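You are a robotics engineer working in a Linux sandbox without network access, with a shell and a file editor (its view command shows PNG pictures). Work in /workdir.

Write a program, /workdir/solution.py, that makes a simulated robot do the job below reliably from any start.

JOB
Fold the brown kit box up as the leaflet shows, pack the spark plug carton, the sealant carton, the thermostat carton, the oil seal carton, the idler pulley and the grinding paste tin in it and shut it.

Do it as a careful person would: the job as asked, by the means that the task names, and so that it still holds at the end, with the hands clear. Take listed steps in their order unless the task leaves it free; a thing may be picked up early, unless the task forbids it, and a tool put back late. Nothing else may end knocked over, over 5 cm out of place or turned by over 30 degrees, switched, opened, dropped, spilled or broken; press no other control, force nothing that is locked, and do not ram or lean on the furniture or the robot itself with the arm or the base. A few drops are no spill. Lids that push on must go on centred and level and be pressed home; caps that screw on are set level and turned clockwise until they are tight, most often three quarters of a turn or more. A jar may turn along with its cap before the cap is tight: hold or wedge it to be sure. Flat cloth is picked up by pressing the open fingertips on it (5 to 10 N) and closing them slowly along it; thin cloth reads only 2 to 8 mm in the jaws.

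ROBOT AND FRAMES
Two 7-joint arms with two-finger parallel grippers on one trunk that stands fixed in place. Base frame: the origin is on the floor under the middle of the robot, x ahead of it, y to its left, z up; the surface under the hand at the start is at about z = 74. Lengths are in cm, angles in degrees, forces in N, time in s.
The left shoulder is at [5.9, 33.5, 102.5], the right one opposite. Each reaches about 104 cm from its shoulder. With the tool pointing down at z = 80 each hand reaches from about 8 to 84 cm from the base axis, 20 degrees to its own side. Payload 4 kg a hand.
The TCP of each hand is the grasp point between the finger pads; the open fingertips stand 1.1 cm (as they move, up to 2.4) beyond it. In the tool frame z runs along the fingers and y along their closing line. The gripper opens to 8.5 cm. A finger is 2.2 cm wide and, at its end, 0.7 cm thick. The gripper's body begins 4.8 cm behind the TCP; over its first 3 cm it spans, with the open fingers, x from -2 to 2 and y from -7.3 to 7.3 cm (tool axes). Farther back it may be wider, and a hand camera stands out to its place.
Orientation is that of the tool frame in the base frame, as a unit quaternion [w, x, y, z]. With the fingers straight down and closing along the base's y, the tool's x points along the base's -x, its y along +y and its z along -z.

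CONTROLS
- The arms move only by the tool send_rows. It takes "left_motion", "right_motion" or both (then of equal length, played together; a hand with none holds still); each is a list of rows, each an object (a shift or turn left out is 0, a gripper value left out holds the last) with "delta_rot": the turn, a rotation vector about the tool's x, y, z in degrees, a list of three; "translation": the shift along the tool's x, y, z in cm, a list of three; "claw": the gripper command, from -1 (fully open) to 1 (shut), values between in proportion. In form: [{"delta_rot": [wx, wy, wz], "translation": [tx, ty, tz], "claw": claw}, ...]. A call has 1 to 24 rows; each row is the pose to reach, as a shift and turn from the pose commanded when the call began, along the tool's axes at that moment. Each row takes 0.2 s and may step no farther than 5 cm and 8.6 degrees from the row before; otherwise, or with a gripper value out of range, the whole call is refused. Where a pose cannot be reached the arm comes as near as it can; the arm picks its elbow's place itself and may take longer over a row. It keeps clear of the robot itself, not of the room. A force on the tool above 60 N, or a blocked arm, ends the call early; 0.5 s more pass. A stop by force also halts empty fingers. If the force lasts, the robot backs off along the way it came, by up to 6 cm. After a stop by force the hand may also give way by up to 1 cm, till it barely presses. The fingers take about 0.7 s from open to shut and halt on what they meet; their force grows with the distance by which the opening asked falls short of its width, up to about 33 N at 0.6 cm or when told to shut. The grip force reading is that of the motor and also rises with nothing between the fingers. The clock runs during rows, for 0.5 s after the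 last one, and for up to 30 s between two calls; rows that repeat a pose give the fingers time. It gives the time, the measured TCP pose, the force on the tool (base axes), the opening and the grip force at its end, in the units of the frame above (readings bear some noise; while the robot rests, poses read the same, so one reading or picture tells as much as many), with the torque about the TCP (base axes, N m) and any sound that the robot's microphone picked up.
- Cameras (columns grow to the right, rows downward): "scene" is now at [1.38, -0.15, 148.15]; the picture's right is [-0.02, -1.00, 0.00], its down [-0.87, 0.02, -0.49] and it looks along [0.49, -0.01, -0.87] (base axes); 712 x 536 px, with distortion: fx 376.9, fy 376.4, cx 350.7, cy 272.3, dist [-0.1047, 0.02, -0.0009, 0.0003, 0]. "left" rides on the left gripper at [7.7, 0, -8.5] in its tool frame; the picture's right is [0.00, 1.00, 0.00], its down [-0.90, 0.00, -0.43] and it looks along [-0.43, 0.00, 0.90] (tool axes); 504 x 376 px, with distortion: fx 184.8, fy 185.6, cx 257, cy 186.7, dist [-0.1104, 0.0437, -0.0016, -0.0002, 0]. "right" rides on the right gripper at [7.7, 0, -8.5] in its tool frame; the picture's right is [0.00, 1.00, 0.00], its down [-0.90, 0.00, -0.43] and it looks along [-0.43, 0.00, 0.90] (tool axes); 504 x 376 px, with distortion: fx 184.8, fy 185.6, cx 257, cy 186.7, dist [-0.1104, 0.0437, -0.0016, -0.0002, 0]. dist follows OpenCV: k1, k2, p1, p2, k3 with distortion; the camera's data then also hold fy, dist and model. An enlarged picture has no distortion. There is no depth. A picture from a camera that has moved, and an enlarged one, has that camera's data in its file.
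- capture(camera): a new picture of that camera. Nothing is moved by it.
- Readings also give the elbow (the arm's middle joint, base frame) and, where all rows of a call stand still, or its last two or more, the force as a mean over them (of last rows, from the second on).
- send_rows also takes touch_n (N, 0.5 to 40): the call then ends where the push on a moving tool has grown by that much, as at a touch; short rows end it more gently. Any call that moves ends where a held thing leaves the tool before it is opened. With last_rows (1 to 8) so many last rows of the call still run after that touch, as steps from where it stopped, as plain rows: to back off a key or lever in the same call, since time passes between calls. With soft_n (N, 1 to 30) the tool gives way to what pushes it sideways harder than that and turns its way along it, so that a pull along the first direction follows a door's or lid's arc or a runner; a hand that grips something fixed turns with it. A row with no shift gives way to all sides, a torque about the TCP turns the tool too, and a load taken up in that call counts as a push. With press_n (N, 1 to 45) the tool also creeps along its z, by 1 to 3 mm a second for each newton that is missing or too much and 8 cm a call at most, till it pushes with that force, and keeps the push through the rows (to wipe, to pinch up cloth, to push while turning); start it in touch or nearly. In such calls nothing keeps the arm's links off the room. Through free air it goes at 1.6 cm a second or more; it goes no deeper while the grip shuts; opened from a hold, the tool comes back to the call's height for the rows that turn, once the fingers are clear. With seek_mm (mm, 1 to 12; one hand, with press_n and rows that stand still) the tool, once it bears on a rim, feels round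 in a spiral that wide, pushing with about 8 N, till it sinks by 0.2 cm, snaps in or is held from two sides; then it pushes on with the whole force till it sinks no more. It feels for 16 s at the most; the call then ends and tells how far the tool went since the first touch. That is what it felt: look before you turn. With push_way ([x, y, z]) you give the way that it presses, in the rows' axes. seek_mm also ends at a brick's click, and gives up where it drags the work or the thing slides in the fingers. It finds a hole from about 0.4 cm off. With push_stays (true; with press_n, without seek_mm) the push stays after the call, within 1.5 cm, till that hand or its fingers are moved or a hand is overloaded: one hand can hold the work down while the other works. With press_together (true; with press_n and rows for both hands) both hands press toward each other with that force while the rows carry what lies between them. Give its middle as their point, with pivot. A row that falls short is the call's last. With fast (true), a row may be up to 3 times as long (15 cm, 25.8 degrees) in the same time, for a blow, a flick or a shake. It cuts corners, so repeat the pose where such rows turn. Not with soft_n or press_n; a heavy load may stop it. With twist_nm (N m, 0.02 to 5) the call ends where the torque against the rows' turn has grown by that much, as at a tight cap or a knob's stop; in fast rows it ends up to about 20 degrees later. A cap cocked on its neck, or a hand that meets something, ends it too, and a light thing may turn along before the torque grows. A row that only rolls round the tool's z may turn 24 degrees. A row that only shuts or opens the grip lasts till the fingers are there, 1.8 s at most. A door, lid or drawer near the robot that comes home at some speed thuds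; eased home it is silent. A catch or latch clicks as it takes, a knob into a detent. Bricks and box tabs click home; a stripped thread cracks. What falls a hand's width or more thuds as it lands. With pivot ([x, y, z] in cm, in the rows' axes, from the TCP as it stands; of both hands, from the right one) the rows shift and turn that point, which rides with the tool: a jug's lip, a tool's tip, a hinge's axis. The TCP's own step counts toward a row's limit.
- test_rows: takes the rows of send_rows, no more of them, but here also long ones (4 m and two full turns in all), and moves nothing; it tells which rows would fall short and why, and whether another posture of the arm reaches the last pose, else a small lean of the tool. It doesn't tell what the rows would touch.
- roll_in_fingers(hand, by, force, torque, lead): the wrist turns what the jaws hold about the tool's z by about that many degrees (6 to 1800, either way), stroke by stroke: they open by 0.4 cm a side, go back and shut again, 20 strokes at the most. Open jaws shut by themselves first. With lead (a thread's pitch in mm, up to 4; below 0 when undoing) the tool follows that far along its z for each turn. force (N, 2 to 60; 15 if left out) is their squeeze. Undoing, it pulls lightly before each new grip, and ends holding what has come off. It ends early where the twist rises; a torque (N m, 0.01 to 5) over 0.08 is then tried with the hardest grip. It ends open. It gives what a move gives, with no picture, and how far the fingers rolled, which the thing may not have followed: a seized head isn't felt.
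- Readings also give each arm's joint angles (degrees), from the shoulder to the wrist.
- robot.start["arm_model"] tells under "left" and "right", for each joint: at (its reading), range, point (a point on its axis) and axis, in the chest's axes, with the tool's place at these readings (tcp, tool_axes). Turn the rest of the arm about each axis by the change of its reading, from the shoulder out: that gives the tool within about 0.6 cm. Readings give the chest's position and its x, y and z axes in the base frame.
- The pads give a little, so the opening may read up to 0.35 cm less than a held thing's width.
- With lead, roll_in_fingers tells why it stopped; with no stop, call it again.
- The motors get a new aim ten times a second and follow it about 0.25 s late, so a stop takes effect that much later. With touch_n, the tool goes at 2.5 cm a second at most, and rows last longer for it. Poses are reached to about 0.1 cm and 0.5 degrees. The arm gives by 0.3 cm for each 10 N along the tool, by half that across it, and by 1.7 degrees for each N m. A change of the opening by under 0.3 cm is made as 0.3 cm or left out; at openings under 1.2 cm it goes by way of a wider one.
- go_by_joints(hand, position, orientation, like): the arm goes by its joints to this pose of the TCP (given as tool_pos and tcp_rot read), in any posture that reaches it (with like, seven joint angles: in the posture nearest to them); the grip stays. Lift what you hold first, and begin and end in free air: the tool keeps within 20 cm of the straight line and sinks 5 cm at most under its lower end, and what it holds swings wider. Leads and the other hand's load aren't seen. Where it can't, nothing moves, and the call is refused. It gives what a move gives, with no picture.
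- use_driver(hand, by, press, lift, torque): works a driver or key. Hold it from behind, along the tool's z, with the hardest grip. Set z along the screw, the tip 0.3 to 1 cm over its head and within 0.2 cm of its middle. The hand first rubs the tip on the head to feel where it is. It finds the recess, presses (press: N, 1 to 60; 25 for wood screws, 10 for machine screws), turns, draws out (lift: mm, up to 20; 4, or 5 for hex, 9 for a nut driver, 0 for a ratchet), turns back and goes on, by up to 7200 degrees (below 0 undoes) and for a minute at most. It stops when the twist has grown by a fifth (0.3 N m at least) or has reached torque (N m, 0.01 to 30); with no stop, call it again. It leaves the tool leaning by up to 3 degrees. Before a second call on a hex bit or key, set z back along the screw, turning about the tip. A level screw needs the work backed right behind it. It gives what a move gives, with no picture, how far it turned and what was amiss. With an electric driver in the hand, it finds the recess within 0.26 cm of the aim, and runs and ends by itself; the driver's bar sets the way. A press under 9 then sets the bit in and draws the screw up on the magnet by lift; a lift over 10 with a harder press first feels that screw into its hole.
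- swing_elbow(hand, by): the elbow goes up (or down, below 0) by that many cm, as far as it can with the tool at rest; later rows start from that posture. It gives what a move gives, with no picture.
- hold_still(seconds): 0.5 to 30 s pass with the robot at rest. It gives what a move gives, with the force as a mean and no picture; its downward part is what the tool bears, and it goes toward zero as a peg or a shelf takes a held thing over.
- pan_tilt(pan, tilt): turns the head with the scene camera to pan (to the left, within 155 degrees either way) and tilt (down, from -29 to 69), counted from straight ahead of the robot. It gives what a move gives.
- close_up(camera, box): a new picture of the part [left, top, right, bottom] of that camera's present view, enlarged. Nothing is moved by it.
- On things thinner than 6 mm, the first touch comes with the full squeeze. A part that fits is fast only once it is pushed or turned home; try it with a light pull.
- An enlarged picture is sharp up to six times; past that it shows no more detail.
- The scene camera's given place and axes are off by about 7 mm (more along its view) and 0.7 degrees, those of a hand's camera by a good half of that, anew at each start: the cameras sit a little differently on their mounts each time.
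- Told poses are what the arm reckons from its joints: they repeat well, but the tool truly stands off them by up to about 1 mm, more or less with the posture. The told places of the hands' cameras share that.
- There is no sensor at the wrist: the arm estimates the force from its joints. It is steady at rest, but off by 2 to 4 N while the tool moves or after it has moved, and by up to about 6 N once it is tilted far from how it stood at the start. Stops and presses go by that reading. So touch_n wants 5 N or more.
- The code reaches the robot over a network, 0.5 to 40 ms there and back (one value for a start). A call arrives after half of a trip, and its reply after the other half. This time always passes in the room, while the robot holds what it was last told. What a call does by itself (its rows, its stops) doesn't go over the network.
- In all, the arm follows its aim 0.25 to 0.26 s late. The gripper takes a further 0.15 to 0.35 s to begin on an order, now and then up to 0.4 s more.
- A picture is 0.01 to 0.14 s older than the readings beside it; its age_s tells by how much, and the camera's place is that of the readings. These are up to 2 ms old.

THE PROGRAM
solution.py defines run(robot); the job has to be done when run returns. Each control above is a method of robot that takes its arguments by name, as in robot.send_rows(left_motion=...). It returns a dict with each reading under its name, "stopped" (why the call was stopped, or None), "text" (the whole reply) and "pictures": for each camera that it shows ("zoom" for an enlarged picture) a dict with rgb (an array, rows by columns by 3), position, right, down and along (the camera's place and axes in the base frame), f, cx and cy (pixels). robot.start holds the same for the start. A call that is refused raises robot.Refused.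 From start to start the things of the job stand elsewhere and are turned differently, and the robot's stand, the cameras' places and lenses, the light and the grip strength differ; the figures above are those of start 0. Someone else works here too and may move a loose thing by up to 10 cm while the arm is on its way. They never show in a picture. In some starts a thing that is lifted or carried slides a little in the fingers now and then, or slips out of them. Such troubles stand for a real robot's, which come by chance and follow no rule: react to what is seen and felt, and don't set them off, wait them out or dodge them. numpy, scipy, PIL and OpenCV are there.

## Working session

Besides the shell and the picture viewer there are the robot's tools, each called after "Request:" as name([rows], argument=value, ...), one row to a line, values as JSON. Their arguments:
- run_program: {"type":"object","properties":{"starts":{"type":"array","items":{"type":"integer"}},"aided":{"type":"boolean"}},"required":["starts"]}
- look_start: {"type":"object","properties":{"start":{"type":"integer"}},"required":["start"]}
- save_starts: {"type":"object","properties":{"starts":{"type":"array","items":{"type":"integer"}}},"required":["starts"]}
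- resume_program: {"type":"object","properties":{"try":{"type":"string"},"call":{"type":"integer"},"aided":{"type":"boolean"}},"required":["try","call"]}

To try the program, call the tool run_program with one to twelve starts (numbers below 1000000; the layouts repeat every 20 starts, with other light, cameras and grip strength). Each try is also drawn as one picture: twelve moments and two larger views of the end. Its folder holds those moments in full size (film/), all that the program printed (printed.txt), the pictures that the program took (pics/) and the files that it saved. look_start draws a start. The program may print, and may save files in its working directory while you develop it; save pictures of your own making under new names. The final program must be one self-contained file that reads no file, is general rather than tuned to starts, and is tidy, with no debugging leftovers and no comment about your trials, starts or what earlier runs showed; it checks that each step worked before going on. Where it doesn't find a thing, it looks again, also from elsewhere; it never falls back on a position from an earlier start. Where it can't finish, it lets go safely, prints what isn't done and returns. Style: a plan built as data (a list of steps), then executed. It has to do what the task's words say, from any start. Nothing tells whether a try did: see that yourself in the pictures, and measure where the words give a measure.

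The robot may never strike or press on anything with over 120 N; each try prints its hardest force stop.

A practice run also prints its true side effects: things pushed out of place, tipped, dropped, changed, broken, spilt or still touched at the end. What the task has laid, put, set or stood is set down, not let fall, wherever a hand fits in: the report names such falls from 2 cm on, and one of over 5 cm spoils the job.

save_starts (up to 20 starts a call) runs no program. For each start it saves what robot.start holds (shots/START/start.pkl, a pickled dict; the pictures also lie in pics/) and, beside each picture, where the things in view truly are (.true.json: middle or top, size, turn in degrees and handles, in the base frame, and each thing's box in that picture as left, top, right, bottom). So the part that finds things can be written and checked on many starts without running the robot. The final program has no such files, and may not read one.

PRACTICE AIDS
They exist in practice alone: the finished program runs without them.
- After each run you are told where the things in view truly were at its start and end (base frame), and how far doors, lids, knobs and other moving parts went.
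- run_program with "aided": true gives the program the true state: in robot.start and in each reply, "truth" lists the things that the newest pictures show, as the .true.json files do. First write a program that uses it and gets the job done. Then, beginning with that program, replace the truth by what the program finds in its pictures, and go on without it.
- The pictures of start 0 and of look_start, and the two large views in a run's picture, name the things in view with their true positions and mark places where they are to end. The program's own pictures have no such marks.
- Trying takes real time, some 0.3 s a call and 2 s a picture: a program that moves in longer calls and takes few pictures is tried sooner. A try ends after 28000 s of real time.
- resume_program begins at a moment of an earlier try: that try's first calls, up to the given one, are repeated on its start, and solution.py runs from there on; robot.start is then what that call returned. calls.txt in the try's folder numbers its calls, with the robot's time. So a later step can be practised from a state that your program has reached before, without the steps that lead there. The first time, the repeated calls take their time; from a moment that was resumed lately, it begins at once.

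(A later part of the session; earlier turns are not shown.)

Request:
run_program(starts=[152,153,155,156,157,158,160,161,162,163,165,167], aided=true)

```text
start 152: the program ran to its end; ended at 623 s after 301 calls; force stops 0; side effects: none; picture: runs/075_start152/film.png
truly, at the start (base frame, cm): brown kit box middle [46.7, -8.0, 74.1], turned 18.0 degrees; spark plug carton middle [67.2, 40.7, 75.2], turned 2.0 degrees; brown kit box inside top [46.6, -7.8, 74.3], turned 18.0 degrees; sealant carton middle [39.8, 31.3, 75.1], turned 30.0 degrees; thermostat carton middle [61.3, -35.1, 75.4], turned -148.0 degrees; oil seal carton middle [35.4, -34.8, 74.9], turned -37.0 degrees; idler pulley middle [27.6, -22.5, 75.2], turned 102.0 degrees; grinding paste tin middle [47.4, 40.7, 75.2], turned 56.0 degrees; brown kit box inner wall middle [51.9, -23.9, 74.1], turned to -0.0 degrees (shut 90.0, open 0.0); brown kit box wall top middle [50.9, -21.1, 74.1], turned to -0.0 degrees (shut 90.0, open 0.0); brown kit box front wall middle [50.0, -18.3, 74.1], turned to -0.0 degrees (shut 90.0, open 0.0); brown kit box right front ear middle [62.6, -14.0, 74.1], turned to -0.0 degrees (shut 90.0, open 0.0); brown kit box right lid wing middle [51.6, 16.2, 74.1], turned to 0.0 degrees (shut 90.0, open 0.0); brown kit box left front ear middle [37.4, -22.3, 74.1], turned to -0.0 degrees (shut 90.0, open 0.0); brown kit box lid flap middle [37.0, 21.5, 74.1], turned to 0.0 degrees (shut 90.0, open 0.0); brown kit box lid middle [40.1, 12.1, 74.1], turned to 0.0 degrees (shut 90.0, open 0.0)
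truly, at the end (base frame, cm): brown kit box middle [44.2, -9.8, 74.1], turned -2.0 degrees; brown kit box wall top middle [44.0, -17.6, 79.5], turned to 84.9 degrees (shut 90.0, open 0.0); brown kit box front wall middle [43.9, -18.0, 76.8], turned to 89.5 degrees (shut 90.0, open 0.0); brown kit box inner wall middle [44.0, -17.3, 76.9], turned to 94.3 degrees (shut 90.0, open 0.0); brown kit box lid flap middle [44.0, -16.9, 76.9], turned to 87.4 degrees (shut 90.0, open 0.0); brown kit box left front ear middle [36.3, -17.3, 76.8], turned to 89.6 degrees (shut 90.0, open 0.0); brown kit box lid middle [44.3, -9.2, 79.3], turned to 92.6 degrees (shut 90.0, open 0.0); brown kit box right lid wing middle [54.4, -9.8, 77.2], turned to 90.8 degrees (shut 90.0, open 0.0); brown kit box left lid wing middle [34.1, -9.1, 77.2], turned to 90.5 degrees (shut 90.0, open 0.0); brown kit box right side middle [54.9, -10.2, 76.8], turned to 89.4 degrees (shut 90.0, open 0.0); brown kit box left side middle [33.6, -9.4, 76.8], turned to 90.2 degrees (shut 90.0, open 0.0); brown kit box back wall middle [44.5, -1.6, 76.8], turned to 88.6 degrees (shut 90.0, open 0.0); brown kit box left back ear middle [36.8, -1.7, 76.8], turned to 89.5 degrees (shut 90.0, open 0.0); leaflet middle [74.5, 6.2, 87.3], turned -86.0 degrees; short boot middle [43.7, -65.2, 74.9], turned -180.0 degrees; short boot middle [31.8, -68.7, 74.9], turned 0.0 degrees
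truly, parts that move: brown kit box inner wall turns from 90 (shut) to 0 (open) degrees: -0 at the start, -0 to 134.6 on the way, 94.3 at the end; brown kit box wall top turns from 90 (shut) to 0 (open) degrees: -0 at the start, -1.4 to 86.2 on the way, 84.9 at the end; brown kit box front wall turns from 90 (shut) to 0 (open) degrees: -0 at the start, -0.1 to 90.5 on the way, 89.5 at the end; brown kit box right front ear turns from 90 (shut) to 0 (open) degrees: -0 at the start, -77.1 to 159.1 on the way, 89.6 at the end; brown kit box right lid wing turns from 90 (shut) to 0 (open) degrees: 0 at the start, 0 to 160.7 on the way, 90.8 at the end; brown kit box left front ear turns from 90 (shut) to 0 (open) degrees: -0 at the start, -78.9 to 159.8 on the way, 89.6 at the end; brown kit box lid flap turns from 90 (shut) to 0 (open) degrees: 0 at the start, 0 to 120.2 on the way, 87.4 at the end; brown kit box lid turns from 90 (shut) to 0 (open) degrees: 0 at the start, -1.7 to 92.6 on the way, 92.6 at the end

start 153: the program ran to its end; ended at 641 s after 302 calls; force stops 0; side effects: none; picture: runs/075_start153/film.png
truly, at the start (base frame, cm): brown kit box middle [54.2, -9.8, 74.1], turned -16.0 degrees; spark plug carton middle [33.9, 20.4, 75.2], turned 150.0 degrees; brown kit box inside top [54.3, -9.6, 74.3], turned -16.0 degrees; sealant carton middle [70.5, 26.9, 75.1], turned -173.0 degrees; thermostat carton middle [46.5, -51.8, 75.4], turned -62.0 degrees; oil seal carton middle [46.7, -33.0, 74.9], turned -148.0 degrees; idler pulley middle [60.9, -54.7, 75.2], turned -82.0 degrees; grinding paste tin middle [47.0, 29.8, 75.2], turned 78.0 degrees; brown kit box lid middle [59.9, 10.6, 74.1], turned to 0.0 degrees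 (shut 90.0, open 0.0); brown kit box left lid wing middle [48.2, 14.2, 74.1], turned to 0.0 degrees (shut 90.0, open 0.0); brown kit box back wall middle [57.1, 0.7, 74.1], turned to -0.0 degrees (shut 90.0, open 0.0); brown kit box inner wall middle [49.7, -25.9, 74.1], turned to -0.0 degrees (shut 90.0, open 0.0); brown kit box left back ear middle [44.3, 4.2, 74.1], turned to 0.0 degrees (shut 90.0, open 0.0); brown kit box wall top middle [50.5, -23.1, 74.1], turned to -0.0 degrees (shut 90.0, open 0.0); brown kit box right front ear middle [64.1, -23.7, 74.1], turned to -0.0 degrees (shut 90.0, open 0.0); brown kit box front wall middle [51.3, -20.2, 74.1], turned to -0.0 degrees (shut 90.0, open 0.0)
truly, at the end (base frame, cm): brown kit box middle [52.2, -9.0, 74.1], turned 1.0 degrees; brown kit box wall top middle [52.4, -16.8, 79.5], turned to 82.9 degrees (shut 90.0, open 0.0); brown kit box front wall middle [52.4, -17.2, 76.8], turned to 89.5 degrees (shut 90.0, open 0.0); brown kit box inner wall middle [52.4, -16.4, 76.9], turned to 96.2 degrees (shut 90.0, open 0.0); brown kit box lid flap middle [52.4, -16.0, 76.7], turned to 86.2 degrees (shut 90.0, open 0.0); brown kit box left front ear middle [44.7, -17.0, 76.8], turned to 89.6 degrees (shut 90.0, open 0.0); brown kit box lid middle [52.2, -8.3, 79.2], turned to 93.7 degrees (shut 90.0, open 0.0); brown kit box right side middle [62.9, -8.8, 76.8], turned to 89.6 degrees (shut 90.0, open 0.0); brown kit box right lid wing middle [62.4, -8.4, 77.1], turned to 89.7 degrees (shut 90.0, open 0.0); brown kit box left side middle [41.6, -9.2, 76.8], turned to 89.6 degrees (shut 90.0, open 0.0); brown kit box left lid wing middle [42.0, -8.8, 77.1], turned to 89.2 degrees (shut 90.0, open 0.0); brown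 kit box back wall middle [52.1, -0.7, 76.8], turned to 88.2 degrees (shut 90.0, open 0.0); brown kit box left back ear middle [44.4, -1.3, 76.8], turned to 89.5 degrees (shut 90.0, open 0.0); leaflet middle [84.6, -15.3, 87.3], turned -91.0 degrees
truly, parts that move: brown kit box lid turns from 90 (shut) to 0 (open) degrees: 0 at the start, -2.2 to 93.7 on the way, 93.7 at the end; brown kit box left lid wing turns from 90 (shut) to 0 (open) degrees: 0 at the start, 0 to 157.8 on the way, 89.2 at the end; brown kit box back wall turns from 90 (shut) to 0 (open) degrees: -0 at the start, -0.2 to 88.5 on the way, 88.2 at the end; brown kit box inner wall turns from 90 (shut) to 0 (open) degrees: -0 at the start, -0 to 126.7 on the way, 96.2 at the end; brown kit box left back ear turns from 90 (shut) to 0 (open) degrees: 0 at the start, -77.2 to 159.6 on the way, 89.5 at the end; brown kit box wall top turns from 90 (shut) to 0 (open) degrees: -0 at the start, -0.2 to 83.1 on the way, 82.9 at the end; brown kit box right front ear turns from 90 (shut) to 0 (open) degrees: -0 at the start, -75.2 to 162.4 on the way, 89.6 at the end; brown kit box front wall turns from 90 (shut) to 0 (open) degrees: -0 at the start, -0.1 to 90.5 on the way, 89.5 at the end

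start 155: the program ran to its end; ended at 625 s after 300 calls; force stops 0; side effects: none; picture: runs/075_start155/film.png
truly, at the start (base frame, cm): brown kit box middle [54.8, -5.9, 74.1], turned 4.0 degrees; spark plug carton middle [83.3, 24.9, 75.2], turned 76.0 degrees; brown kit box inside top [54.8, -5.7, 74.3], turned 4.0 degrees; sealant carton middle [64.7, 34.9, 75.1], turned 55.0 degrees; thermostat carton middle [85.9, -36.7, 75.4], turned 34.0 degrees; oil seal carton middle [77.8, -48.5, 74.9], turned 93.0 degrees; idler pulley middle [63.1, -38.0, 75.2], turned -107.0 degrees; grinding paste tin middle [49.6, 37.4, 75.2], turned -113.0 degrees; brown kit box lid middle [53.3, 15.2, 74.1], turned to 0.0 degrees (shut 90.0, open 0.0); brown kit box lid flap middle [52.6, 25.0, 74.1], turned to 0.0 degrees (shut 90.0, open 0.0); brown kit box left lid wing middle [41.1, 14.7, 74.1], turned to 0.0 degrees (shut 90.0, open 0.0); brown kit box back wall middle [54.1, 4.9, 74.1], turned to -0.0 degrees (shut 90.0, open 0.0); brown kit box right lid wing middle [65.5, 16.4, 74.1], turned to 0.0 degrees (shut 90.0, open 0.0); brown kit box inner wall middle [56.0, -22.6, 74.1], turned to -0.0 degrees (shut 90.0, open 0.0); brown kit box wall top middle [55.8, -19.7, 74.1], turned to -0.0 degrees (shut 90.0, open 0.0); brown kit box front wall middle [55.6, -16.7, 74.1], turned to -0.0 degrees (shut 90.0, open 0.0)
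truly, at the end (base frame, cm): brown kit box middle [55.2, -7.4, 74.1], turned 2.0 degrees; brown kit box wall top middle [55.5, -15.2, 79.5], turned to 82.6 degrees (shut 90.0, open 0.0); brown kit box front wall middle [55.5, -15.5, 76.8], turned to 89.5 degrees (shut 90.0, open 0.0); brown kit box inner wall middle [55.4, -14.8, 76.9], turned to 96.6 degrees (shut 90.0, open 0.0); brown kit box lid flap middle [55.4, -14.4, 77.0], turned to 87.1 degrees (shut 90.0, open 0.0); brown kit box left front ear middle [47.7, -15.5, 76.8], turned to 89.6 degrees (shut 90.0, open 0.0); brown kit box lid middle [55.1, -6.7, 79.3], turned to 92.8 degrees (shut 90.0, open 0.0); brown kit box right lid wing middle [65.3, -6.6, 77.3], turned to 90.6 degrees (shut 90.0, open 0.0); brown kit box left lid wing middle [45.0, -7.4, 77.3], turned to 90.2 degrees (shut 90.0, open 0.0); brown kit box right side middle [65.8, -7.0, 76.8], turned to 89.4 degrees (shut 90.0, open 0.0); brown kit box left side middle [44.5, -7.8, 76.8], turned to 89.4 degrees (shut 90.0, open 0.0); brown kit box back wall middle [54.8, 0.9, 76.8], turned to 88.3 degrees (shut 90.0, open 0.0); brown kit box left back ear middle [47.1, 0.2, 76.8], turned to 89.5 degrees (shut 90.0, open 0.0); short boot middle [58.8, -65.2, 74.9], turned -180.0 degrees; leaflet middle [91.6, -8.0, 87.3], turned -93.0 degrees; short boot middle [46.8, -68.7, 74.9], turned 0.0 degrees
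truly, parts that move: brown kit box lid turns from 90 (shut) to 0 (open) degrees: 0 at the start, -2 to 92.8 on the way, 92.8 at the end; brown kit box lid flap turns from 90 (shut) to 0 (open) degrees: 0 at the start, 0 to 118.7 on the way, 87.1 at the end; brown kit box left lid wing turns from 90 (shut) to 0 (open) degrees: 0 at the start, 0 to 159.7 on the way, 90.2 at the end; brown kit box back wall turns from 90 (shut) to 0 (open) degrees: -0 at the start, -0.1 to 88.3 on the way, 88.3 at the end; brown kit box right lid wing turns from 90 (shut) to 0 (open) degrees: 0 at the start, 0 to 160.6 on the way, 90.6 at the end; brown kit box inner wall turns from 90 (shut) to 0 (open) degrees: -0 at the start, -0 to 131.3 on the way, 96.6 at the end; brown kit box wall top turns from 90 (shut) to 0 (open) degrees: -0 at the start, -0.1 to 82.9 on the way, 82.6 at the end; brown kit box front wall turns from 90 (shut) to 0 (open) degrees: -0 at the start, -0.1 to 90.5 on the way, 89.5 at the end
pack the grinding paste tin: the grinding paste tin is not in the fingers

start 156: the program ran to its end; ended at 653 s after 303 calls; force stops 0; side effects: none; picture: runs/075_start156/film.png
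truly, at the start (base frame, cm): brown kit box middle [64.0, -15.6, 74.1], turned 5.0 degrees; spark plug carton middle [50.0, 26.3, 75.2], turned 63.0 degrees; brown kit box inside top [64.0, -15.5, 74.3], turned 5.0 degrees; sealant carton middle [63.5, 25.0, 75.1], turned -12.0 degrees; thermostat carton middle [53.6, -53.8, 75.4], turned -66.0 degrees; oil seal carton middle [51.3, -42.4, 74.9], turned 133.0 degrees; idler pulley middle [66.3, -43.6, 75.2], turned -29.0 degrees; grinding paste tin middle [49.5, 37.5, 75.2], turned -41.0 degrees; brown kit box left front ear middle [51.7, -27.5, 74.1], turned to -0.0 degrees (shut 90.0, open 0.0); brown kit box left side middle [50.7, -16.8, 74.1], turned to 0.0 degrees (shut 90.0, open 0.0); brown kit box front wall middle [65.0, -26.4, 74.1], turned to -0.0 degrees (shut 90.0, open 0.0); brown kit box wall top middle [65.3, -29.4, 74.1], turned to -0.0 degrees (shut 90.0, open 0.0); brown kit box left lid wing middle [49.9, 4.7, 74.1], turned to 0.0 degrees (shut 90.0, open 0.0); brown kit box inner wall middle [65.5, -32.3, 74.1], turned to -0.0 degrees (shut 90.0, open 0.0); brown kit box left back ear middle [49.8, -6.1, 74.1], turned to 0.0 degrees (shut 90.0, open 0.0); brown kit box lid middle [62.1, 5.4, 74.1], turned to 0.0 degrees (shut 90.0, open 0.0)
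truly, at the end (base frame, cm): brown kit box middle [56.0, -12.6, 74.1], turned 2.0 degrees; brown kit box wall top middle [56.3, -20.4, 79.5], turned to 81.9 degrees (shut 90.0, open 0.0); brown kit box front wall middle [56.3, -20.8, 76.8], turned to 89.5 degrees (shut 90.0, open 0.0); brown kit box inner wall middle [56.2, -20.0, 76.9], turned to 97.3 degrees (shut 90.0, open 0.0); brown kit box lid flap middle [56.2, -19.6, 76.9], turned to 86.1 degrees (shut 90.0, open 0.0); brown kit box left front ear middle [48.5, -20.7, 76.8], turned to 89.6 degrees (shut 90.0, open 0.0); brown kit box lid middle [56.0, -11.9, 79.3], turned to 93.7 degrees (shut 90.0, open 0.0); brown kit box right lid wing middle [66.2, -11.8, 77.2], turned to 90.2 degrees (shut 90.0, open 0.0); brown kit box right side middle [66.7, -12.2, 76.8], turned to 89.5 degrees (shut 90.0, open 0.0); brown kit box left lid wing middle [45.8, -12.5, 77.2], turned to 90.3 degrees (shut 90.0, open 0.0); brown kit box left side middle [45.3, -12.9, 76.8], turned to 89.5 degrees (shut 90.0, open 0.0); brown kit box back wall middle [55.7, -4.3, 76.8], turned to 87.7 degrees (shut 90.0, open 0.0); brown kit box left back ear middle [48.0, -5.0, 76.8], turned to 89.6 degrees (shut 90.0, open 0.0); short boot middle [53.8, -70.2, 74.9], turned -180.0 degrees; short boot middle [41.8, -73.7, 74.9], turned 0.0 degrees
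truly, parts that move: brown kit box left front ear turns from 90 (shut) to 0 (open) degrees: -0 at the start, -76.5 to 158.3 on the way, 89.6 at the end; brown kit box left side turns from 90 (shut) to 0 (open) degrees: 0 at the start, 0 to 160.5 on the way, 89.5 at the end; brown kit box front wall turns from 90 (shut) to 0 (open) degrees: -0 at the start, -0.2 to 90.5 on the way, 89.5 at the end; brown kit box wall top turns from 90 (shut) to 0 (open) degrees: -0 at the start, -0.9 to 82.1 on the way, 81.9 at the end; brown kit box left lid wing turns from 90 (shut) to 0 (open) degrees: 0 at the start, 0 to 160.4 on the way, 90.3 at the end; brown kit box inner wall turns from 90 (shut) to 0 (open) degrees: -0 at the start, -0.1 to 130.4 on the way, 97.3 at the end; brown kit box left back ear turns from 90 (shut) to 0 (open) degrees: 0 at the start, -76.4 to 160.5 on the way, 89.6 at the end; brown kit box lid turns from 90 (shut) to 0 (open) degrees: 0 at the start, -2.2 to 93.7 on the way, 93.7 at the end
roll the front wall over the ears: the inner wall is not in the fingers

start 157: the program ran to its end; ended at 647 s after 311 calls; force stops 0; side effects: none; picture: runs/075_start157/film.png
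truly, at the start (base frame, cm): brown kit box middle [57.2, -3.2, 74.1], turned -17.0 degrees; spark plug carton middle [57.5, 33.7, 75.2], turned 176.0 degrees; brown kit box inside top [57.2, -3.0, 74.3], turned -17.0 degrees; sealant carton middle [54.1, 44.6, 75.1], turned -112.0 degrees; thermostat carton middle [54.4, -34.4, 75.4], turned 141.0 degrees; oil seal carton middle [72.4, -26.3, 74.9], turned 57.0 degrees; idler pulley middle [80.9, -28.0, 75.2], turned 97.0 degrees; grinding paste tin middle [66.3, 46.8, 75.2], turned 40.0 degrees; brown kit box front wall middle [54.0, -13.5, 74.1], turned to -0.0 degrees (shut 90.0, open 0.0); brown kit box wall top middle [53.1, -16.4, 74.1], turned to -0.0 degrees (shut 90.0, open 0.0); brown kit box inner wall middle [52.3, -19.2, 74.1], turned to -0.0 degrees (shut 90.0, open 0.0); brown kit box left front ear middle [41.3, -9.6, 74.1], turned to -0.0 degrees (shut 90.0, open 0.0); brown kit box right front ear middle [66.8, -17.4, 74.1], turned to -0.0 degrees (shut 90.0, open 0.0); brown kit box left side middle [44.5, 0.7, 74.1], turned to 0.0 degrees (shut 90.0, open 0.0); brown kit box left lid wing middle [51.8, 20.9, 74.1], turned to 0.0 degrees (shut 90.0, open 0.0); brown kit box right side middle [69.9, -7.1, 74.1], turned to 0.0 degrees (shut 90.0, open 0.0)
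truly, at the end (base frame, cm): brown kit box middle [56.2, -4.6, 74.1], turned 3.0 degrees; brown kit box wall top middle [56.6, -12.5, 79.5], turned to 90.2 degrees (shut 90.0, open 0.0); brown kit box front wall middle [56.7, -12.8, 76.8], turned to 89.5 degrees (shut 90.0, open 0.0); brown kit box inner wall middle [56.6, -12.1, 76.8], turned to 89.0 degrees (shut 90.0, open 0.0); brown kit box lid flap middle [56.6, -11.7, 76.6], turned to 86.8 degrees (shut 90.0, open 0.0); brown kit box left front ear middle [48.9, -12.9, 76.8], turned to 89.6 degrees (shut 90.0, open 0.0); brown kit box lid middle [56.2, -4.1, 79.1], turned to 93.2 degrees (shut 90.0, open 0.0); brown kit box back wall middle [55.7, 3.6, 76.8], turned to 89.2 degrees (shut 90.0, open 0.0); brown kit box right lid wing middle [66.4, -3.7, 77.1], turned to 89.8 degrees (shut 90.0, open 0.0); brown kit box right side middle [66.8, -4.0, 76.8], turned to 89.6 degrees (shut 90.0, open 0.0); brown kit box left lid wing middle [45.9, -4.9, 77.1], turned to 88.2 degrees (shut 90.0, open 0.0); brown kit box left side middle [45.5, -5.2, 76.8], turned to 89.6 degrees (shut 90.0, open 0.0); brown kit box left back ear middle [48.0, 2.8, 76.8], turned to 89.6 degrees (shut 90.0, open 0.0); short boot middle [58.8, -60.2, 74.9], turned -180.0 degrees; short boot middle [46.8, -63.7, 74.9], turned 0.0 degrees
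truly, parts that move: brown kit box front wall turns from 90 (shut) to 0 (open) degrees: -0 at the start, -0.1 to 90.5 on the way, 89.5 at the end; brown kit box wall top turns from 90 (shut) to 0 (open) degrees: -0 at the start, -0 to 91.9 on the way, 90.2 at the end; brown kit box inner wall turns from 90 (shut) to 0 (open) degrees: -0 at the start, -0 to 127.6 on the way, 89 at the end; brown kit box left front ear turns from 90 (shut) to 0 (open) degrees: -0 at the start, -76.9 to 164.1 on the way, 89.6 at the end; brown kit box right front ear turns from 90 (shut) to 0 (open) degrees: -0 at the start, -76.2 to 158.8 on the way, 89.6 at the end; brown kit box left side turns from 90 (shut) to 0 (open) degrees: 0 at the start, 0 to 160.6 on the way, 89.6 at the end; brown kit box left lid wing turns from 90 (shut) to 0 (open) degrees: 0 at the start, 0 to 156.3 on the way, 88.2 at the end; brown kit box right side turns from 90 (shut) to 0 (open) degrees: 0 at the start, 0 to 160.4 on the way, 89.6 at the end

start 158: the program ran to its end; ended at 600 s after 280 calls; force stops 0; side effects: kit stat was dropped, not set down; thermostat carton was let fall 6 cm into its place; picture: runs/075_start158/film.png
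truly, at the start (base frame, cm): brown kit box middle [59.2, -15.2, 74.1], turned 3.0 degrees; spark plug carton middle [66.8, 23.4, 75.2], turned -100.0 degrees; brown kit box inside top [59.2, -15.1, 74.3], turned 3.0 degrees; sealant carton middle [77.7, 19.1, 75.1], turned -153.0 degrees; thermostat carton middle [57.8, -60.2, 75.4], turned -71.0 degrees; oil seal carton middle [59.2, -44.7, 74.9], turned -124.0 degrees; idler pulley middle [81.6, -49.3, 75.2], turned 38.0 degrees; grinding paste tin middle [57.4, 25.8, 75.2], turned 67.0 degrees; short boot middle [46.8, -78.7, 74.9], turned 0.0 degrees; brown kit box left lid wing middle [45.7, 5.4, 74.1], turned to 0.0 degrees (shut 90.0, open 0.0); short boot middle [51.1, -84.7, 74.9], turned -180.0 degrees; brown kit box lid middle [57.9, 5.8, 74.1], turned to 0.0 degrees (shut 90.0, open 0.0); brown kit box left back ear middle [45.3, -5.3, 74.1], turned to 0.0 degrees (shut 90.0, open 0.0); brown kit box lid flap middle [57.3, 15.7, 74.1], turned to 0.0 degrees (shut 90.0, open 0.0); short boot middle [58.8, -75.2, 74.9], turned -180.0 degrees; brown kit box back wall middle [58.5, -4.4, 74.1], turned to -0.0 degrees (shut 90.0, open 0.0)
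truly, at the end (base frame, cm): brown kit box middle [57.1, -14.6, 74.1], turned 2.0 degrees; spark plug carton middle [50.9, -17.2, 75.5], turned -88.0 degrees; brown kit box inside top [57.1, -14.4, 74.3], turned 2.0 degrees; sealant carton middle [60.3, -8.8, 75.4], turned 2.0 degrees; thermostat carton middle [61.1, -41.8, 76.8], turned -90.0 degrees; oil seal carton middle [59.1, -44.9, 74.9], turned -124.0 degrees; idler pulley middle [50.9, -10.1, 75.5], turned -35.0 degrees; grinding paste tin middle [57.4, 25.8, 75.2], turned 67.0 degrees; brown kit box lid flap middle [56.3, 10.2, 88.0], turned to 65.4 degrees (shut 90.0, open 0.0); brown kit box lid middle [56.5, 4.2, 81.5], turned to -0.2 degrees (shut 90.0, open 0.0); brown kit box wall top middle [57.4, -22.5, 79.5], turned to 81.0 degrees (shut 90.0, open 0.0); brown kit box left lid wing middle [46.3, 3.0, 83.4], turned to 89.4 degrees (shut 90.0, open 0.0); brown kit box front wall middle [57.4, -22.8, 76.8], turned to 89.5 degrees (shut 90.0, open 0.0); brown kit box right lid wing middle [66.7, 3.7, 83.4], turned to 91.2 degrees (shut 90.0, open 0.0); brown kit box inner wall middle [57.4, -22.1, 77.0], turned to 98.1 degrees (shut 90.0, open 0.0); brown kit box left front ear middle [49.6, -22.7, 76.9], turned to 89.6 degrees (shut 90.0, open 0.0)
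truly, parts that move: brown kit box left lid wing turns from 90 (shut) to 0 (open) degrees: 0 at the start, 0 to 158.4 on the way, 89.4 at the end; brown kit box lid turns from 90 (shut) to 0 (open) degrees: 0 at the start, -2.2 to 8.4 on the way, -0.2 at the end; brown kit box left back ear turns from 90 (shut) to 0 (open) degrees: 0 at the start, -78.2 to 159.8 on the way, 88.4 at the end; brown kit box lid flap turns from 90 (shut) to 0 (open) degrees: 0 at the start, 0 to 117.1 on the way, 65.4 at the end; brown kit box back wall turns from 90 (shut) to 0 (open) degrees: -0 at the start, -0.2 to 86.9 on the way, 34.6 at the end; brown kit box left front ear turns from 90 (shut) to 0 (open) degrees: -0 at the start, -78.2 to 158.6 on the way, 89.6 at the end; brown kit box left side turns from 90 (shut) to 0 (open) degrees: 0 at the start, 0 to 161 on the way, 88.8 at the end; brown kit box front wall turns from 90 (shut) to 0 (open) degrees: -0 at the start, -0.1 to 90.5 on the way, 89.5 at the end
pack the thermostat carton: the thermostat carton is not in the fingers
pack the thermostat carton: stopped in row 10 (right hand): the held thing left the tool; the commanded pose is now the measured one
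pack the thermostat carton: the thermostat carton is not in the fingers
pack the thermostat carton: the thermostat carton is not in the fingers
Not done: pack the thermostat carton

start 160: the program ran to its end; ended at 616 s after 295 calls; force stops 0; side effects: none; picture: runs/075_start160/film.png
truly, at the start (base frame, cm): brown kit box middle [44.8, -8.1, 74.1], turned -21.0 degrees; spark plug carton middle [35.8, 31.9, 75.2], turned -159.0 degrees; brown kit box inside top [44.8, -8.0, 74.3], turned -21.0 degrees; sealant carton middle [56.2, 38.7, 75.1], turned 147.0 degrees; thermostat carton middle [62.9, -29.7, 75.4], turned 69.0 degrees; oil seal carton middle [32.6, -38.1, 74.9], turned -117.0 degrees; idler pulley middle [51.4, -37.9, 75.2], turned 179.0 degrees; grinding paste tin middle [42.7, 40.8, 75.2], turned 43.0 degrees; brown kit box lid flap middle [56.1, 20.7, 74.1], turned to 0.0 degrees (shut 90.0, open 0.0); brown kit box left lid wing middle [41.2, 16.3, 74.1], turned to 0.0 degrees (shut 90.0, open 0.0); brown kit box lid middle [52.5, 11.5, 74.1], turned to 0.0 degrees (shut 90.0, open 0.0); brown kit box back wall middle [48.7, 1.9, 74.1], turned to -0.0 degrees (shut 90.0, open 0.0); brown kit box right lid wing middle [64.0, 7.4, 74.1], turned to 0.0 degrees (shut 90.0, open 0.0); brown kit box left back ear middle [36.3, 6.7, 74.1], turned to 0.0 degrees (shut 90.0, open 0.0); brown kit box front wall middle [40.8, -18.2, 74.1], turned to -0.0 degrees (shut 90.0, open 0.0); brown kit box wall top middle [39.7, -21.0, 74.1], turned to -0.0 degrees (shut 90.0, open 0.0)
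truly, at the end (base frame, cm): brown kit box middle [42.8, -6.8, 74.1], turned -2.0 degrees; brown kit box wall top middle [42.6, -14.7, 79.5], turned to 88.2 degrees (shut 90.0, open 0.0); brown kit box front wall middle [42.6, -15.0, 76.8], turned to 89.5 degrees (shut 90.0, open 0.0); brown kit box inner wall middle [42.6, -14.3, 76.9], turned to 91.0 degrees (shut 90.0, open 0.0); brown kit box lid flap middle [42.6, -13.9, 76.9], turned to 86.8 degrees (shut 90.0, open 0.0); brown kit box left front ear middle [34.9, -14.4, 76.8], turned to 89.6 degrees (shut 90.0, open 0.0); brown kit box lid middle [42.9, -6.2, 79.3], turned to 93.1 degrees (shut 90.0, open 0.0); brown kit box left lid wing middle [32.7, -6.2, 77.2], turned to 90.7 degrees (shut 90.0, open 0.0); brown kit box right lid wing middle [53.0, -6.8, 77.2], turned to 90.9 degrees (shut 90.0, open 0.0); brown kit box left side middle [32.2, -6.5, 76.8], turned to 89.5 degrees (shut 90.0, open 0.0); brown kit box right side middle [53.5, -7.2, 76.8], turned to 89.5 degrees (shut 90.0, open 0.0); brown kit box back wall middle [43.1, 1.4, 76.8], turned to 88.2 degrees (shut 90.0, open 0.0); brown kit box left back ear middle [35.3, 1.2, 76.8], turned to 89.5 degrees (shut 90.0, open 0.0); short boot middle [38.8, -65.2, 74.9], turned -180.0 degrees; leaflet middle [75.7, -0.2, 87.3], turned -102.0 degrees
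truly, parts that move: brown kit box lid flap turns from 90 (shut) to 0 (open) degrees: 0 at the start, 0 to 120.7 on the way, 86.8 at the end; brown kit box left lid wing turns from 90 (shut) to 0 (open) degrees: 0 at the start, 0 to 160.8 on the way, 90.7 at the end; brown kit box lid turns from 90 (shut) to 0 (open) degrees: 0 at the start, -1.9 to 93.1 on the way, 93.1 at the end; brown kit box back wall turns from 90 (shut) to 0 (open) degrees: -0 at the start, -0.1 to 89.6 on the way, 88.2 at the end; brown kit box right lid wing turns from 90 (shut) to 0 (open) degrees: 0 at the start, 0 to 161.1 on the way, 90.9 at the end; brown kit box left back ear turns from 90 (shut) to 0 (open) degrees: 0 at the start, -78.8 to 158.4 on the way, 89.5 at the end; brown kit box front wall turns from 90 (shut) to 0 (open) degrees: -0 at the start, -0.2 to 90.5 on the way, 89.5 at the end; brown kit box wall top turns from 90 (shut) to 0 (open) degrees: -0 at the start, -1.3 to 89.7 on the way, 88.2 at the end

start 161: the program ran to its end; ended at 653 s after 312 calls; force stops 0; side effects: none; picture: runs/075_start161/film.png
truly, at the start (base frame, cm): brown kit box middle [43.4, -9.0, 74.1], turned 34.0 degrees; spark plug carton middle [35.4, 26.9, 75.2], turned 106.0 degrees; brown kit box inside top [43.3, -8.8, 74.3], turned 34.0 degrees; sealant carton middle [59.8, 19.9, 75.1], turned 33.0 degrees; thermostat carton middle [41.8, -51.0, 75.4], turned -20.0 degrees; oil seal carton middle [57.1, -33.6, 74.9], turned 37.0 degrees; idler pulley middle [71.4, -40.9, 75.2], turned 136.0 degrees; grinding paste tin middle [44.5, 31.5, 75.2], turned -20.0 degrees; brown kit box inner wall middle [52.7, -22.9, 74.1], turned to -0.0 degrees (shut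 90.0, open 0.0); brown kit box wall top middle [51.0, -20.5, 74.1], turned to -0.0 degrees (shut 90.0, open 0.0); brown kit box left front ear middle [38.3, -25.3, 74.1], turned to -0.0 degrees (shut 90.0, open 0.0); brown kit box front wall middle [49.4, -18.0, 74.1], turned to -0.0 degrees (shut 90.0, open 0.0); brown kit box right back ear middle [48.6, 7.4, 74.1], turned to 0.0 degrees (shut 90.0, open 0.0); brown kit box right lid wing middle [41.8, 15.7, 74.1], turned to 0.0 degrees (shut 90.0, open 0.0); brown kit box back wall middle [37.4, 0.1, 74.1], turned to -0.0 degrees (shut 90.0, open 0.0); brown kit box lid middle [31.8, 8.7, 74.1], turned to 0.0 degrees (shut 90.0, open 0.0)
truly, at the end (base frame, cm): brown kit box middle [45.3, -9.8, 74.1], turned 1.0 degrees; brown kit box wall top middle [45.5, -17.6, 79.5], turned to 85.5 degrees (shut 90.0, open 0.0); brown kit box front wall middle [45.5, -18.0, 76.8], turned to 89.5 degrees (shut 90.0, open 0.0); brown kit box inner wall middle [45.5, -17.3, 76.9], turned to 93.7 degrees (shut 90.0, open 0.0); brown kit box lid flap middle [45.4, -16.9, 76.8], turned to 87.6 degrees (shut 90.0, open 0.0); brown kit box left front ear middle [37.7, -17.8, 76.8], turned to 89.6 degrees (shut 90.0, open 0.0); brown kit box lid middle [45.2, -9.2, 79.2], turned to 92.4 degrees (shut 90.0, open 0.0); brown kit box right lid wing middle [55.4, -9.2, 77.2], turned to 90.7 degrees (shut 90.0, open 0.0); brown kit box left lid wing middle [35.1, -9.8, 77.2], turned to 90.1 degrees (shut 90.0, open 0.0); brown kit box right side middle [55.9, -9.5, 76.8], turned to 89.4 degrees (shut 90.0, open 0.0); brown kit box left side middle [34.6, -10.1, 76.8], turned to 89.4 degrees (shut 90.0, open 0.0); brown kit box back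 wall middle [45.1, -1.6, 76.8], turned to 89.1 degrees (shut 90.0, open 0.0); brown kit box left back ear middle [37.3, -2.2, 76.8], turned to 89.6 degrees (shut 90.0, open 0.0); leaflet middle [85.3, -11.6, 87.3], turned -78.0 degrees
truly, parts that move: brown kit box inner wall turns from 90 (shut) to 0 (open) degrees: -0 at the start, -0 to 129 on the way, 93.7 at the end; brown kit box wall top turns from 90 (shut) to 0 (open) degrees: -0 at the start, -0.6 to 86.3 on the way, 85.5 at the end; brown kit box left front ear turns from 90 (shut) to 0 (open) degrees: -0 at the start, -78.8 to 161 on the way, 89.6 at the end; brown kit box front wall turns from 90 (shut) to 0 (open) degrees: -0 at the start, -0.1 to 90.5 on the way, 89.5 at the end; brown kit box right back ear turns from 90 (shut) to 0 (open) degrees: 0 at the start, -76.7 to 157.7 on the way, 87.1 at the end; brown kit box right lid wing turns from 90 (shut) to 0 (open) degrees: 0 at the start, 0 to 160.7 on the way, 90.7 at the end; brown kit box back wall turns from 90 (shut) to 0 (open) degrees: -0 at the start, -0.1 to 89.1 on the way, 89.1 at the end; brown kit box lid turns from 90 (shut) to 0 (open) degrees: 0 at the start, -1.8 to 92.4 on the way, 92.4 at the end

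start 162: the program ran to its end; ended at 600 s after 291 calls; force stops 0; side effects: none; picture: runs/075_start162/film.png
truly, at the start (base frame, cm): brown kit box middle [43.5, -12.8, 74.1], turned 6.0 degrees; spark plug carton middle [32.0, 33.9, 75.2], turned 43.0 degrees; brown kit box inside top [43.4, -12.7, 74.3], turned 6.0 degrees; sealant carton middle [48.7, 33.9, 75.1], turned 84.0 degrees; thermostat carton middle [49.0, -39.9, 75.4], turned -173.0 degrees; oil seal carton middle [38.5, -44.3, 74.9], turned 148.0 degrees; idler pulley middle [58.8, -38.1, 75.2], turned 46.0 degrees; grinding paste tin middle [41.6, 24.8, 75.2], turned -134.0 degrees; brown kit box lid middle [41.2, 8.2, 74.1], turned to 0.0 degrees (shut 90.0, open 0.0); brown kit box right lid wing middle [53.3, 9.8, 74.1], turned to 0.0 degrees (shut 90.0, open 0.0); brown kit box lid flap middle [40.1, 17.9, 74.1], turned to 0.0 degrees (shut 90.0, open 0.0); brown kit box inner wall middle [45.3, -29.5, 74.1], turned to -0.0 degrees (shut 90.0, open 0.0); brown kit box back wall middle [42.3, -2.1, 74.1], turned to -0.0 degrees (shut 90.0, open 0.0); brown kit box wall top middle [45.0, -26.6, 74.1], turned to -0.0 degrees (shut 90.0, open 0.0); brown kit box right back ear middle [55.5, -0.7, 74.1], turned to 0.0 degrees (shut 90.0, open 0.0); brown kit box left lid wing middle [29.0, 7.2, 74.1], turned to 0.0 degrees (shut 90.0, open 0.0)
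truly, at the end (base frame, cm): brown kit box middle [41.5, -15.6, 74.1], turned 5.0 degrees; brown kit box wall top middle [42.1, -23.4, 79.5], turned to 83.2 degrees (shut 90.0, open 0.0); brown kit box front wall middle [42.2, -23.8, 76.8], turned to 89.5 degrees (shut 90.0, open 0.0); brown kit box inner wall middle [42.1, -23.1, 76.9], turned to 96.0 degrees (shut 90.0, open 0.0); brown kit box lid flap middle [42.1, -22.7, 76.9], turned to 87.9 degrees (shut 90.0, open 0.0); brown kit box lid middle [41.4, -15.0, 79.3], turned to 92.2 degrees (shut 90.0, open 0.0); brown kit box right lid wing middle [51.5, -14.5, 77.2], turned to 92.6 degrees (shut 90.0, open 0.0); brown kit box left lid wing middle [31.3, -16.2, 77.2], turned to 91.7 degrees (shut 90.0, open 0.0); brown kit box right side middle [52.1, -14.7, 76.8], turned to 89.4 degrees (shut 90.0, open 0.0); brown kit box left side middle [30.9, -16.5, 76.8], turned to 90.2 degrees (shut 90.0, open 0.0); brown kit box back wall middle [40.8, -7.4, 76.8], turned to 89.2 degrees (shut 90.0, open 0.0); brown kit box left back ear middle [33.1, -8.5, 76.8], turned to 89.6 degrees (shut 90.0, open 0.0); short boot middle [38.8, -70.2, 74.9], turned -180.0 degrees; leaflet middle [72.7, 4.2, 87.3], turned -86.0 degrees; short boot middle [26.8, -73.7, 74.9], turned 0.0 degrees
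truly, parts that move: brown kit box lid turns from 90 (shut) to 0 (open) degrees: 0 at the start, -2 to 92.2 on the way, 92.2 at the end; brown kit box right lid wing turns from 90 (shut) to 0 (open) degrees: 0 at the start, 0 to 163.7 on the way, 92.6 at the end; brown kit box lid flap turns from 90 (shut) to 0 (open) degrees: 0 at the start, 0 to 119.5 on the way, 87.9 at the end; brown kit box inner wall turns from 90 (shut) to 0 (open) degrees: -0 at the start, -0 to 129.3 on the way, 96 at the end; brown kit box back wall turns from 90 (shut) to 0 (open) degrees: -0 at the start, -0.1 to 89.6 on the way, 89.2 at the end; brown kit box wall top turns from 90 (shut) to 0 (open) degrees: -0 at the start, -1.6 to 83.4 on the way, 83.2 at the end; brown kit box right back ear turns from 90 (shut) to 0 (open) degrees: 0 at the start, -77.3 to 157.4 on the way, 86.8 at the end; brown kit box left lid wing turns from 90 (shut) to 0 (open) degrees: 0 at the start, 0 to 162.2 on the way, 91.7 at the end

start 163: the program ran to its end; ended at 650 s after 313 calls; force stops 0; side effects: none; picture: runs/075_start163/film.png
truly, at the start (base frame, cm): brown kit box middle [55.3, -21.7, 74.1], turned 28.0 degrees; spark plug carton middle [51.0, 21.3, 75.2], turned -13.0 degrees; brown kit box inside top [55.2, -21.6, 74.3], turned 28.0 degrees; sealant carton middle [50.4, 32.1, 75.1], turned -15.0 degrees; thermostat carton middle [56.6, -49.1, 75.4], turned 117.0 degrees; oil seal carton middle [68.9, -42.3, 74.9], turned -153.0 degrees; idler pulley middle [63.7, -57.9, 75.2], turned -91.0 degrees; grinding paste tin middle [65.3, 28.4, 75.2], turned -121.0 degrees; brown kit box left front ear middle [48.6, -37.4, 74.1], turned to -0.0 degrees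 (shut 90.0, open 0.0); brown kit box lid flap middle [40.7, 5.7, 74.1], turned to 0.0 degrees (shut 90.0, open 0.0); brown kit box left side middle [43.5, -28.0, 74.1], turned to 0.0 degrees (shut 90.0, open 0.0); brown kit box wall top middle [61.7, -33.9, 74.1], turned to -0.0 degrees (shut 90.0, open 0.0); brown kit box front wall middle [60.3, -31.3, 74.1], turned to -0.0 degrees (shut 90.0, open 0.0); brown kit box inner wall middle [63.1, -36.5, 74.1], turned to -0.0 degrees (shut 90.0, open 0.0); brown kit box lid middle [45.4, -3.0, 74.1], turned to -0.0 degrees (shut 90.0, open 0.0); brown kit box right lid wing middle [56.0, 3.0, 74.1], turned to 0.0 degrees (shut 90.0, open 0.0)
truly, at the end (base frame, cm): brown kit box middle [49.9, -9.8, 74.1], turned 2.0 degrees; brown kit box wall top middle [50.1, -17.7, 79.5], turned to 85.4 degrees (shut 90.0, open 0.0); brown kit box front wall middle [50.1, -18.0, 76.8], turned to 89.5 degrees (shut 90.0, open 0.0); brown kit box inner wall middle [50.1, -17.3, 76.9], turned to 93.8 degrees (shut 90.0, open 0.0); brown kit box lid flap middle [50.1, -16.9, 76.7], turned to 87.1 degrees (shut 90.0, open 0.0); brown kit box left front ear middle [42.4, -17.9, 76.8], turned to 89.6 degrees (shut 90.0, open 0.0); brown kit box lid middle [49.9, -9.3, 79.2], turned to 92.9 degrees (shut 90.0, open 0.0); brown kit box right lid wing middle [60.0, -9.2, 77.1], turned to 91.3 degrees (shut 90.0, open 0.0); brown kit box left lid wing middle [39.7, -9.8, 77.1], turned to 90.5 degrees (shut 90.0, open 0.0); brown kit box left side middle [39.2, -10.1, 76.8], turned to 89.5 degrees (shut 90.0, open 0.0); brown kit box right side middle [60.6, -9.5, 76.8], turned to 89.5 degrees (shut 90.0, open 0.0); brown kit box back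 wall middle [49.7, -1.6, 76.8], turned to 89.1 degrees (shut 90.0, open 0.0); brown kit box left back ear middle [41.9, -2.2, 76.8], turned to 89.6 degrees (shut 90.0, open 0.0); leaflet middle [87.5, -13.3, 87.3], turned -81.0 degrees
truly, parts that move: brown kit box left front ear turns from 90 (shut) to 0 (open) degrees: -0 at the start, -78.3 to 159.5 on the way, 89.6 at the end; brown kit box lid flap turns from 90 (shut) to 0 (open) degrees: 0 at the start, 0 to 118.8 on the way, 87.1 at the end; brown kit box left side turns from 90 (shut) to 0 (open) degrees: 0 at the start, 0 to 161 on the way, 89.5 at the end; brown kit box wall top turns from 90 (shut) to 0 (open) degrees: -0 at the start, -0.6 to 85.7 on the way, 85.4 at the end; brown kit box front wall turns from 90 (shut) to 0 (open) degrees: -0 at the start, -0.1 to 90.5 on the way, 89.5 at the end; brown kit box inner wall turns from 90 (shut) to 0 (open) degrees: -0 at the start, -0 to 128.8 on the way, 93.8 at the end; brown kit box lid turns from 90 (shut) to 0 (open) degrees: -0 at the start, -2.1 to 92.9 on the way, 92.9 at the end; brown kit box right lid wing turns from 90 (shut) to 0 (open) degrees: 0 at the start, 0 to 161.7 on the way, 91.3 at the end
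clear the way: stopped in row 5 (left hand): the held thing left the tool; the commanded pose is now the measured one

start 165: the program ran to its end; ended at 616 s after 293 calls; force stops 0; side effects: none; picture: runs/075_start165/film.png
truly, at the start (base frame, cm): brown kit box middle [50.0, -20.9, 74.1], turned -12.0 degrees; spark plug carton middle [65.2, 23.8, 75.2], turned -71.0 degrees; brown kit box inside top [50.0, -20.8, 74.3], turned -12.0 degrees; sealant carton middle [54.7, 24.0, 75.1], turned -97.0 degrees; thermostat carton middle [56.2, -52.5, 75.4], turned 129.0 degrees; oil seal carton middle [43.7, -49.4, 74.9], turned 57.0 degrees; idler pulley middle [68.8, -46.6, 75.2], turned -12.0 degrees; grinding paste tin middle [45.4, 22.4, 75.2], turned 24.0 degrees; brown kit box inner wall middle [46.4, -37.3, 74.1], turned to -0.0 degrees (shut 90.0, open 0.0); brown kit box wall top middle [47.1, -34.4, 74.1], turned to -0.0 degrees (shut 90.0, open 0.0); brown kit box left lid wing middle [42.6, 2.7, 74.1], turned to 0.0 degrees (shut 90.0, open 0.0); brown kit box front wall middle [47.7, -31.5, 74.1], turned to -0.0 degrees (shut 90.0, open 0.0); brown kit box right front ear middle [60.7, -34.3, 74.1], turned to -0.0 degrees (shut 90.0, open 0.0); brown kit box lid flap middle [56.6, 9.3, 74.1], turned to 0.0 degrees (shut 90.0, open 0.0); brown kit box lid middle [54.5, -0.3, 74.1], turned to 0.0 degrees (shut 90.0, open 0.0); brown kit box left back ear middle [39.3, -7.6, 74.1], turned to 0.0 degrees (shut 90.0, open 0.0)
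truly, at the end (base frame, cm): brown kit box middle [52.9, -16.9, 74.1], turned 4.0 degrees; brown kit box wall top middle [53.5, -24.7, 79.5], turned to 81.9 degrees (shut 90.0, open 0.0); brown kit box front wall middle [53.5, -25.1, 76.8], turned to 89.5 degrees (shut 90.0, open 0.0); brown kit box inner wall middle [53.5, -24.4, 76.9], turned to 97.2 degrees (shut 90.0, open 0.0); brown kit box lid flap middle [53.4, -23.9, 76.8], turned to 86.7 degrees (shut 90.0, open 0.0); brown kit box left front ear middle [45.8, -25.3, 76.8], turned to 89.6 degrees (shut 90.0, open 0.0); brown kit box lid middle [52.9, -16.3, 79.2], turned to 93.3 degrees (shut 90.0, open 0.0); brown kit box right lid wing middle [63.0, -15.8, 77.2], turned to 92.0 degrees (shut 90.0, open 0.0); brown kit box left lid wing middle [42.7, -17.2, 77.2], turned to 90.2 degrees (shut 90.0, open 0.0); brown kit box right side middle [63.6, -16.2, 76.8], turned to 89.5 degrees (shut 90.0, open 0.0); brown kit box left side middle [42.3, -17.7, 76.8], turned to 89.5 degrees (shut 90.0, open 0.0); brown kit box back wall middle [52.4, -8.7, 76.8], turned to 88.3 degrees (shut 90.0, open 0.0); brown kit box left back ear middle [44.7, -9.6, 76.8], turned to 89.5 degrees (shut 90.0, open 0.0); short boot middle [48.7, -75.2, 74.9], turned -180.0 degrees
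truly, parts that move: brown kit box inner wall turns from 90 (shut) to 0 (open) degrees: -0 at the start, -0 to 128.8 on the way, 97.2 at the end; brown kit box wall top turns from 90 (shut) to 0 (open) degrees: -0 at the start, -0 to 82.1 on the way, 81.9 at the end; brown kit box left lid wing turns from 90 (shut) to 0 (open) degrees: 0 at the start, 0 to 160.8 on the way, 90.2 at the end; brown kit box front wall turns from 90 (shut) to 0 (open) degrees: -0 at the start, -0.1 to 90.5 on the way, 89.5 at the end; brown kit box right front ear turns from 90 (shut) to 0 (open) degrees: -0 at the start, -76.7 to 160.7 on the way, 89.6 at the end; brown kit box lid flap turns from 90 (shut) to 0 (open) degrees: 0 at the start, 0 to 118.6 on the way, 86.7 at the end; brown kit box lid turns from 90 (shut) to 0 (open) degrees: 0 at the start, -2.1 to 93.3 on the way, 93.3 at the end; brown kit box left back ear turns from 90 (shut) to 0 (open) degrees: 0 at the start, -78.5 to 159.3 on the way, 89.5 at the end

start 167: the program ran to its end; ended at 605 s after 287 calls; force stops 0; side effects: none; picture: runs/075_start167/film.png
truly, at the start (base frame, cm): brown kit box middle [55.9, 3.7, 74.1], turned 34.0 degrees; spark plug carton middle [60.8, 42.0, 75.2], turned -91.0 degrees; brown kit box inside top [55.8, 3.9, 74.3], turned 34.0 degrees; sealant carton middle [46.9, 43.9, 75.1], turned 68.0 degrees; thermostat carton middle [50.4, -29.0, 75.4], turned 66.0 degrees; oil seal carton middle [77.6, -24.1, 74.9], turned -83.0 degrees; idler pulley middle [71.6, -32.0, 75.2], turned 51.0 degrees; grinding paste tin middle [61.8, 32.9, 75.2], turned 26.0 degrees; brown kit box left front ear middle [51.0, -12.6, 74.1], turned to -0.0 degrees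 (shut 90.0, open 0.0); brown kit box left side middle [45.0, -3.8, 74.1], turned to 0.0 degrees (shut 90.0, open 0.0); brown kit box front wall middle [62.1, -5.2, 74.1], turned to -0.0 degrees (shut 90.0, open 0.0); brown kit box wall top middle [63.7, -7.7, 74.1], turned to -0.0 degrees (shut 90.0, open 0.0); brown kit box inner wall middle [65.4, -10.1, 74.1], turned to -0.0 degrees (shut 90.0, open 0.0); brown kit box lid flap middle [38.4, 29.3, 74.1], turned to 0.0 degrees (shut 90.0, open 0.0); brown kit box right lid wing middle [53.9, 28.4, 74.1], turned to 0.0 degrees (shut 90.0, open 0.0); brown kit box lid middle [44.0, 21.2, 74.1], turned to -0.0 degrees (shut 90.0, open 0.0)
truly, at the end (base frame, cm): brown kit box middle [52.5, -1.8, 74.1], turned 7.0 degrees; brown kit box wall top middle [53.6, -9.6, 79.5], turned to 85.9 degrees (shut 90.0, open 0.0); brown kit box front wall middle [53.6, -9.9, 76.8], turned to 89.5 degrees (shut 90.0, open 0.0); brown kit box inner wall middle [53.5, -9.2, 76.9], turned to 93.3 degrees (shut 90.0, open 0.0); brown kit box lid flap middle [53.4, -8.8, 76.9], turned to 86.3 degrees (shut 90.0, open 0.0); brown kit box left front ear middle [45.9, -10.6, 76.8], turned to 89.6 degrees (shut 90.0, open 0.0); brown kit box lid middle [52.4, -1.1, 79.3], turned to 93.5 degrees (shut 90.0, open 0.0); brown kit box left lid wing middle [42.4, -2.7, 77.2], turned to 90.2 degrees (shut 90.0, open 0.0); brown kit box right lid wing middle [62.5, -0.1, 77.2], turned to 91.5 degrees (shut 90.0, open 0.0); brown kit box left side middle [42.0, -3.2, 76.8], turned to 89.5 degrees (shut 90.0, open 0.0); brown kit box right side middle [63.1, -0.4, 76.8], turned to 89.5 degrees (shut 90.0, open 0.0); brown kit box back wall middle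 [51.5, 6.4, 76.8], turned to 87.7 degrees (shut 90.0, open 0.0); brown kit box left back ear middle [43.8, 5.0, 76.8], turned to 89.6 degrees (shut 90.0, open 0.0); short boot middle [53.8, -60.2, 74.9], turned -180.0 degrees; leaflet middle [86.1, 3.9, 87.3], turned -83.0 degrees; short boot middle [41.8, -63.7, 74.9], turned 0.0 degrees
truly, parts that move: brown kit box left front ear turns from 90 (shut) to 0 (open) degrees: -0 at the start, -76.8 to 159.2 on the way, 89.6 at the end; brown kit box left side turns from 90 (shut) to 0 (open) degrees: 0 at the start, 0 to 160.6 on the way, 89.5 at the end; brown kit box front wall turns from 90 (shut) to 0 (open) degrees: -0 at the start, -0.1 to 90.5 on the way, 89.5 at the end; brown kit box wall top turns from 90 (shut) to 0 (open) degrees: -0 at the start, -0.2 to 86.1 on the way, 85.9 at the end; brown kit box inner wall turns from 90 (shut) to 0 (open) degrees: -0 at the start, -0 to 128.4 on the way, 93.3 at the end; brown kit box lid flap turns from 90 (shut) to 0 (open) degrees: 0 at the start, 0 to 117.1 on the way, 86.3 at the end; brown kit box right lid wing turns from 90 (shut) to 0 (open) degrees: 0 at the start, 0 to 162.3 on the way, 91.5 at the end; brown kit box lid turns from 90 (shut) to 0 (open) degrees: -0 at the start, -2 to 93.5 on the way, 93.5 at the end
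```

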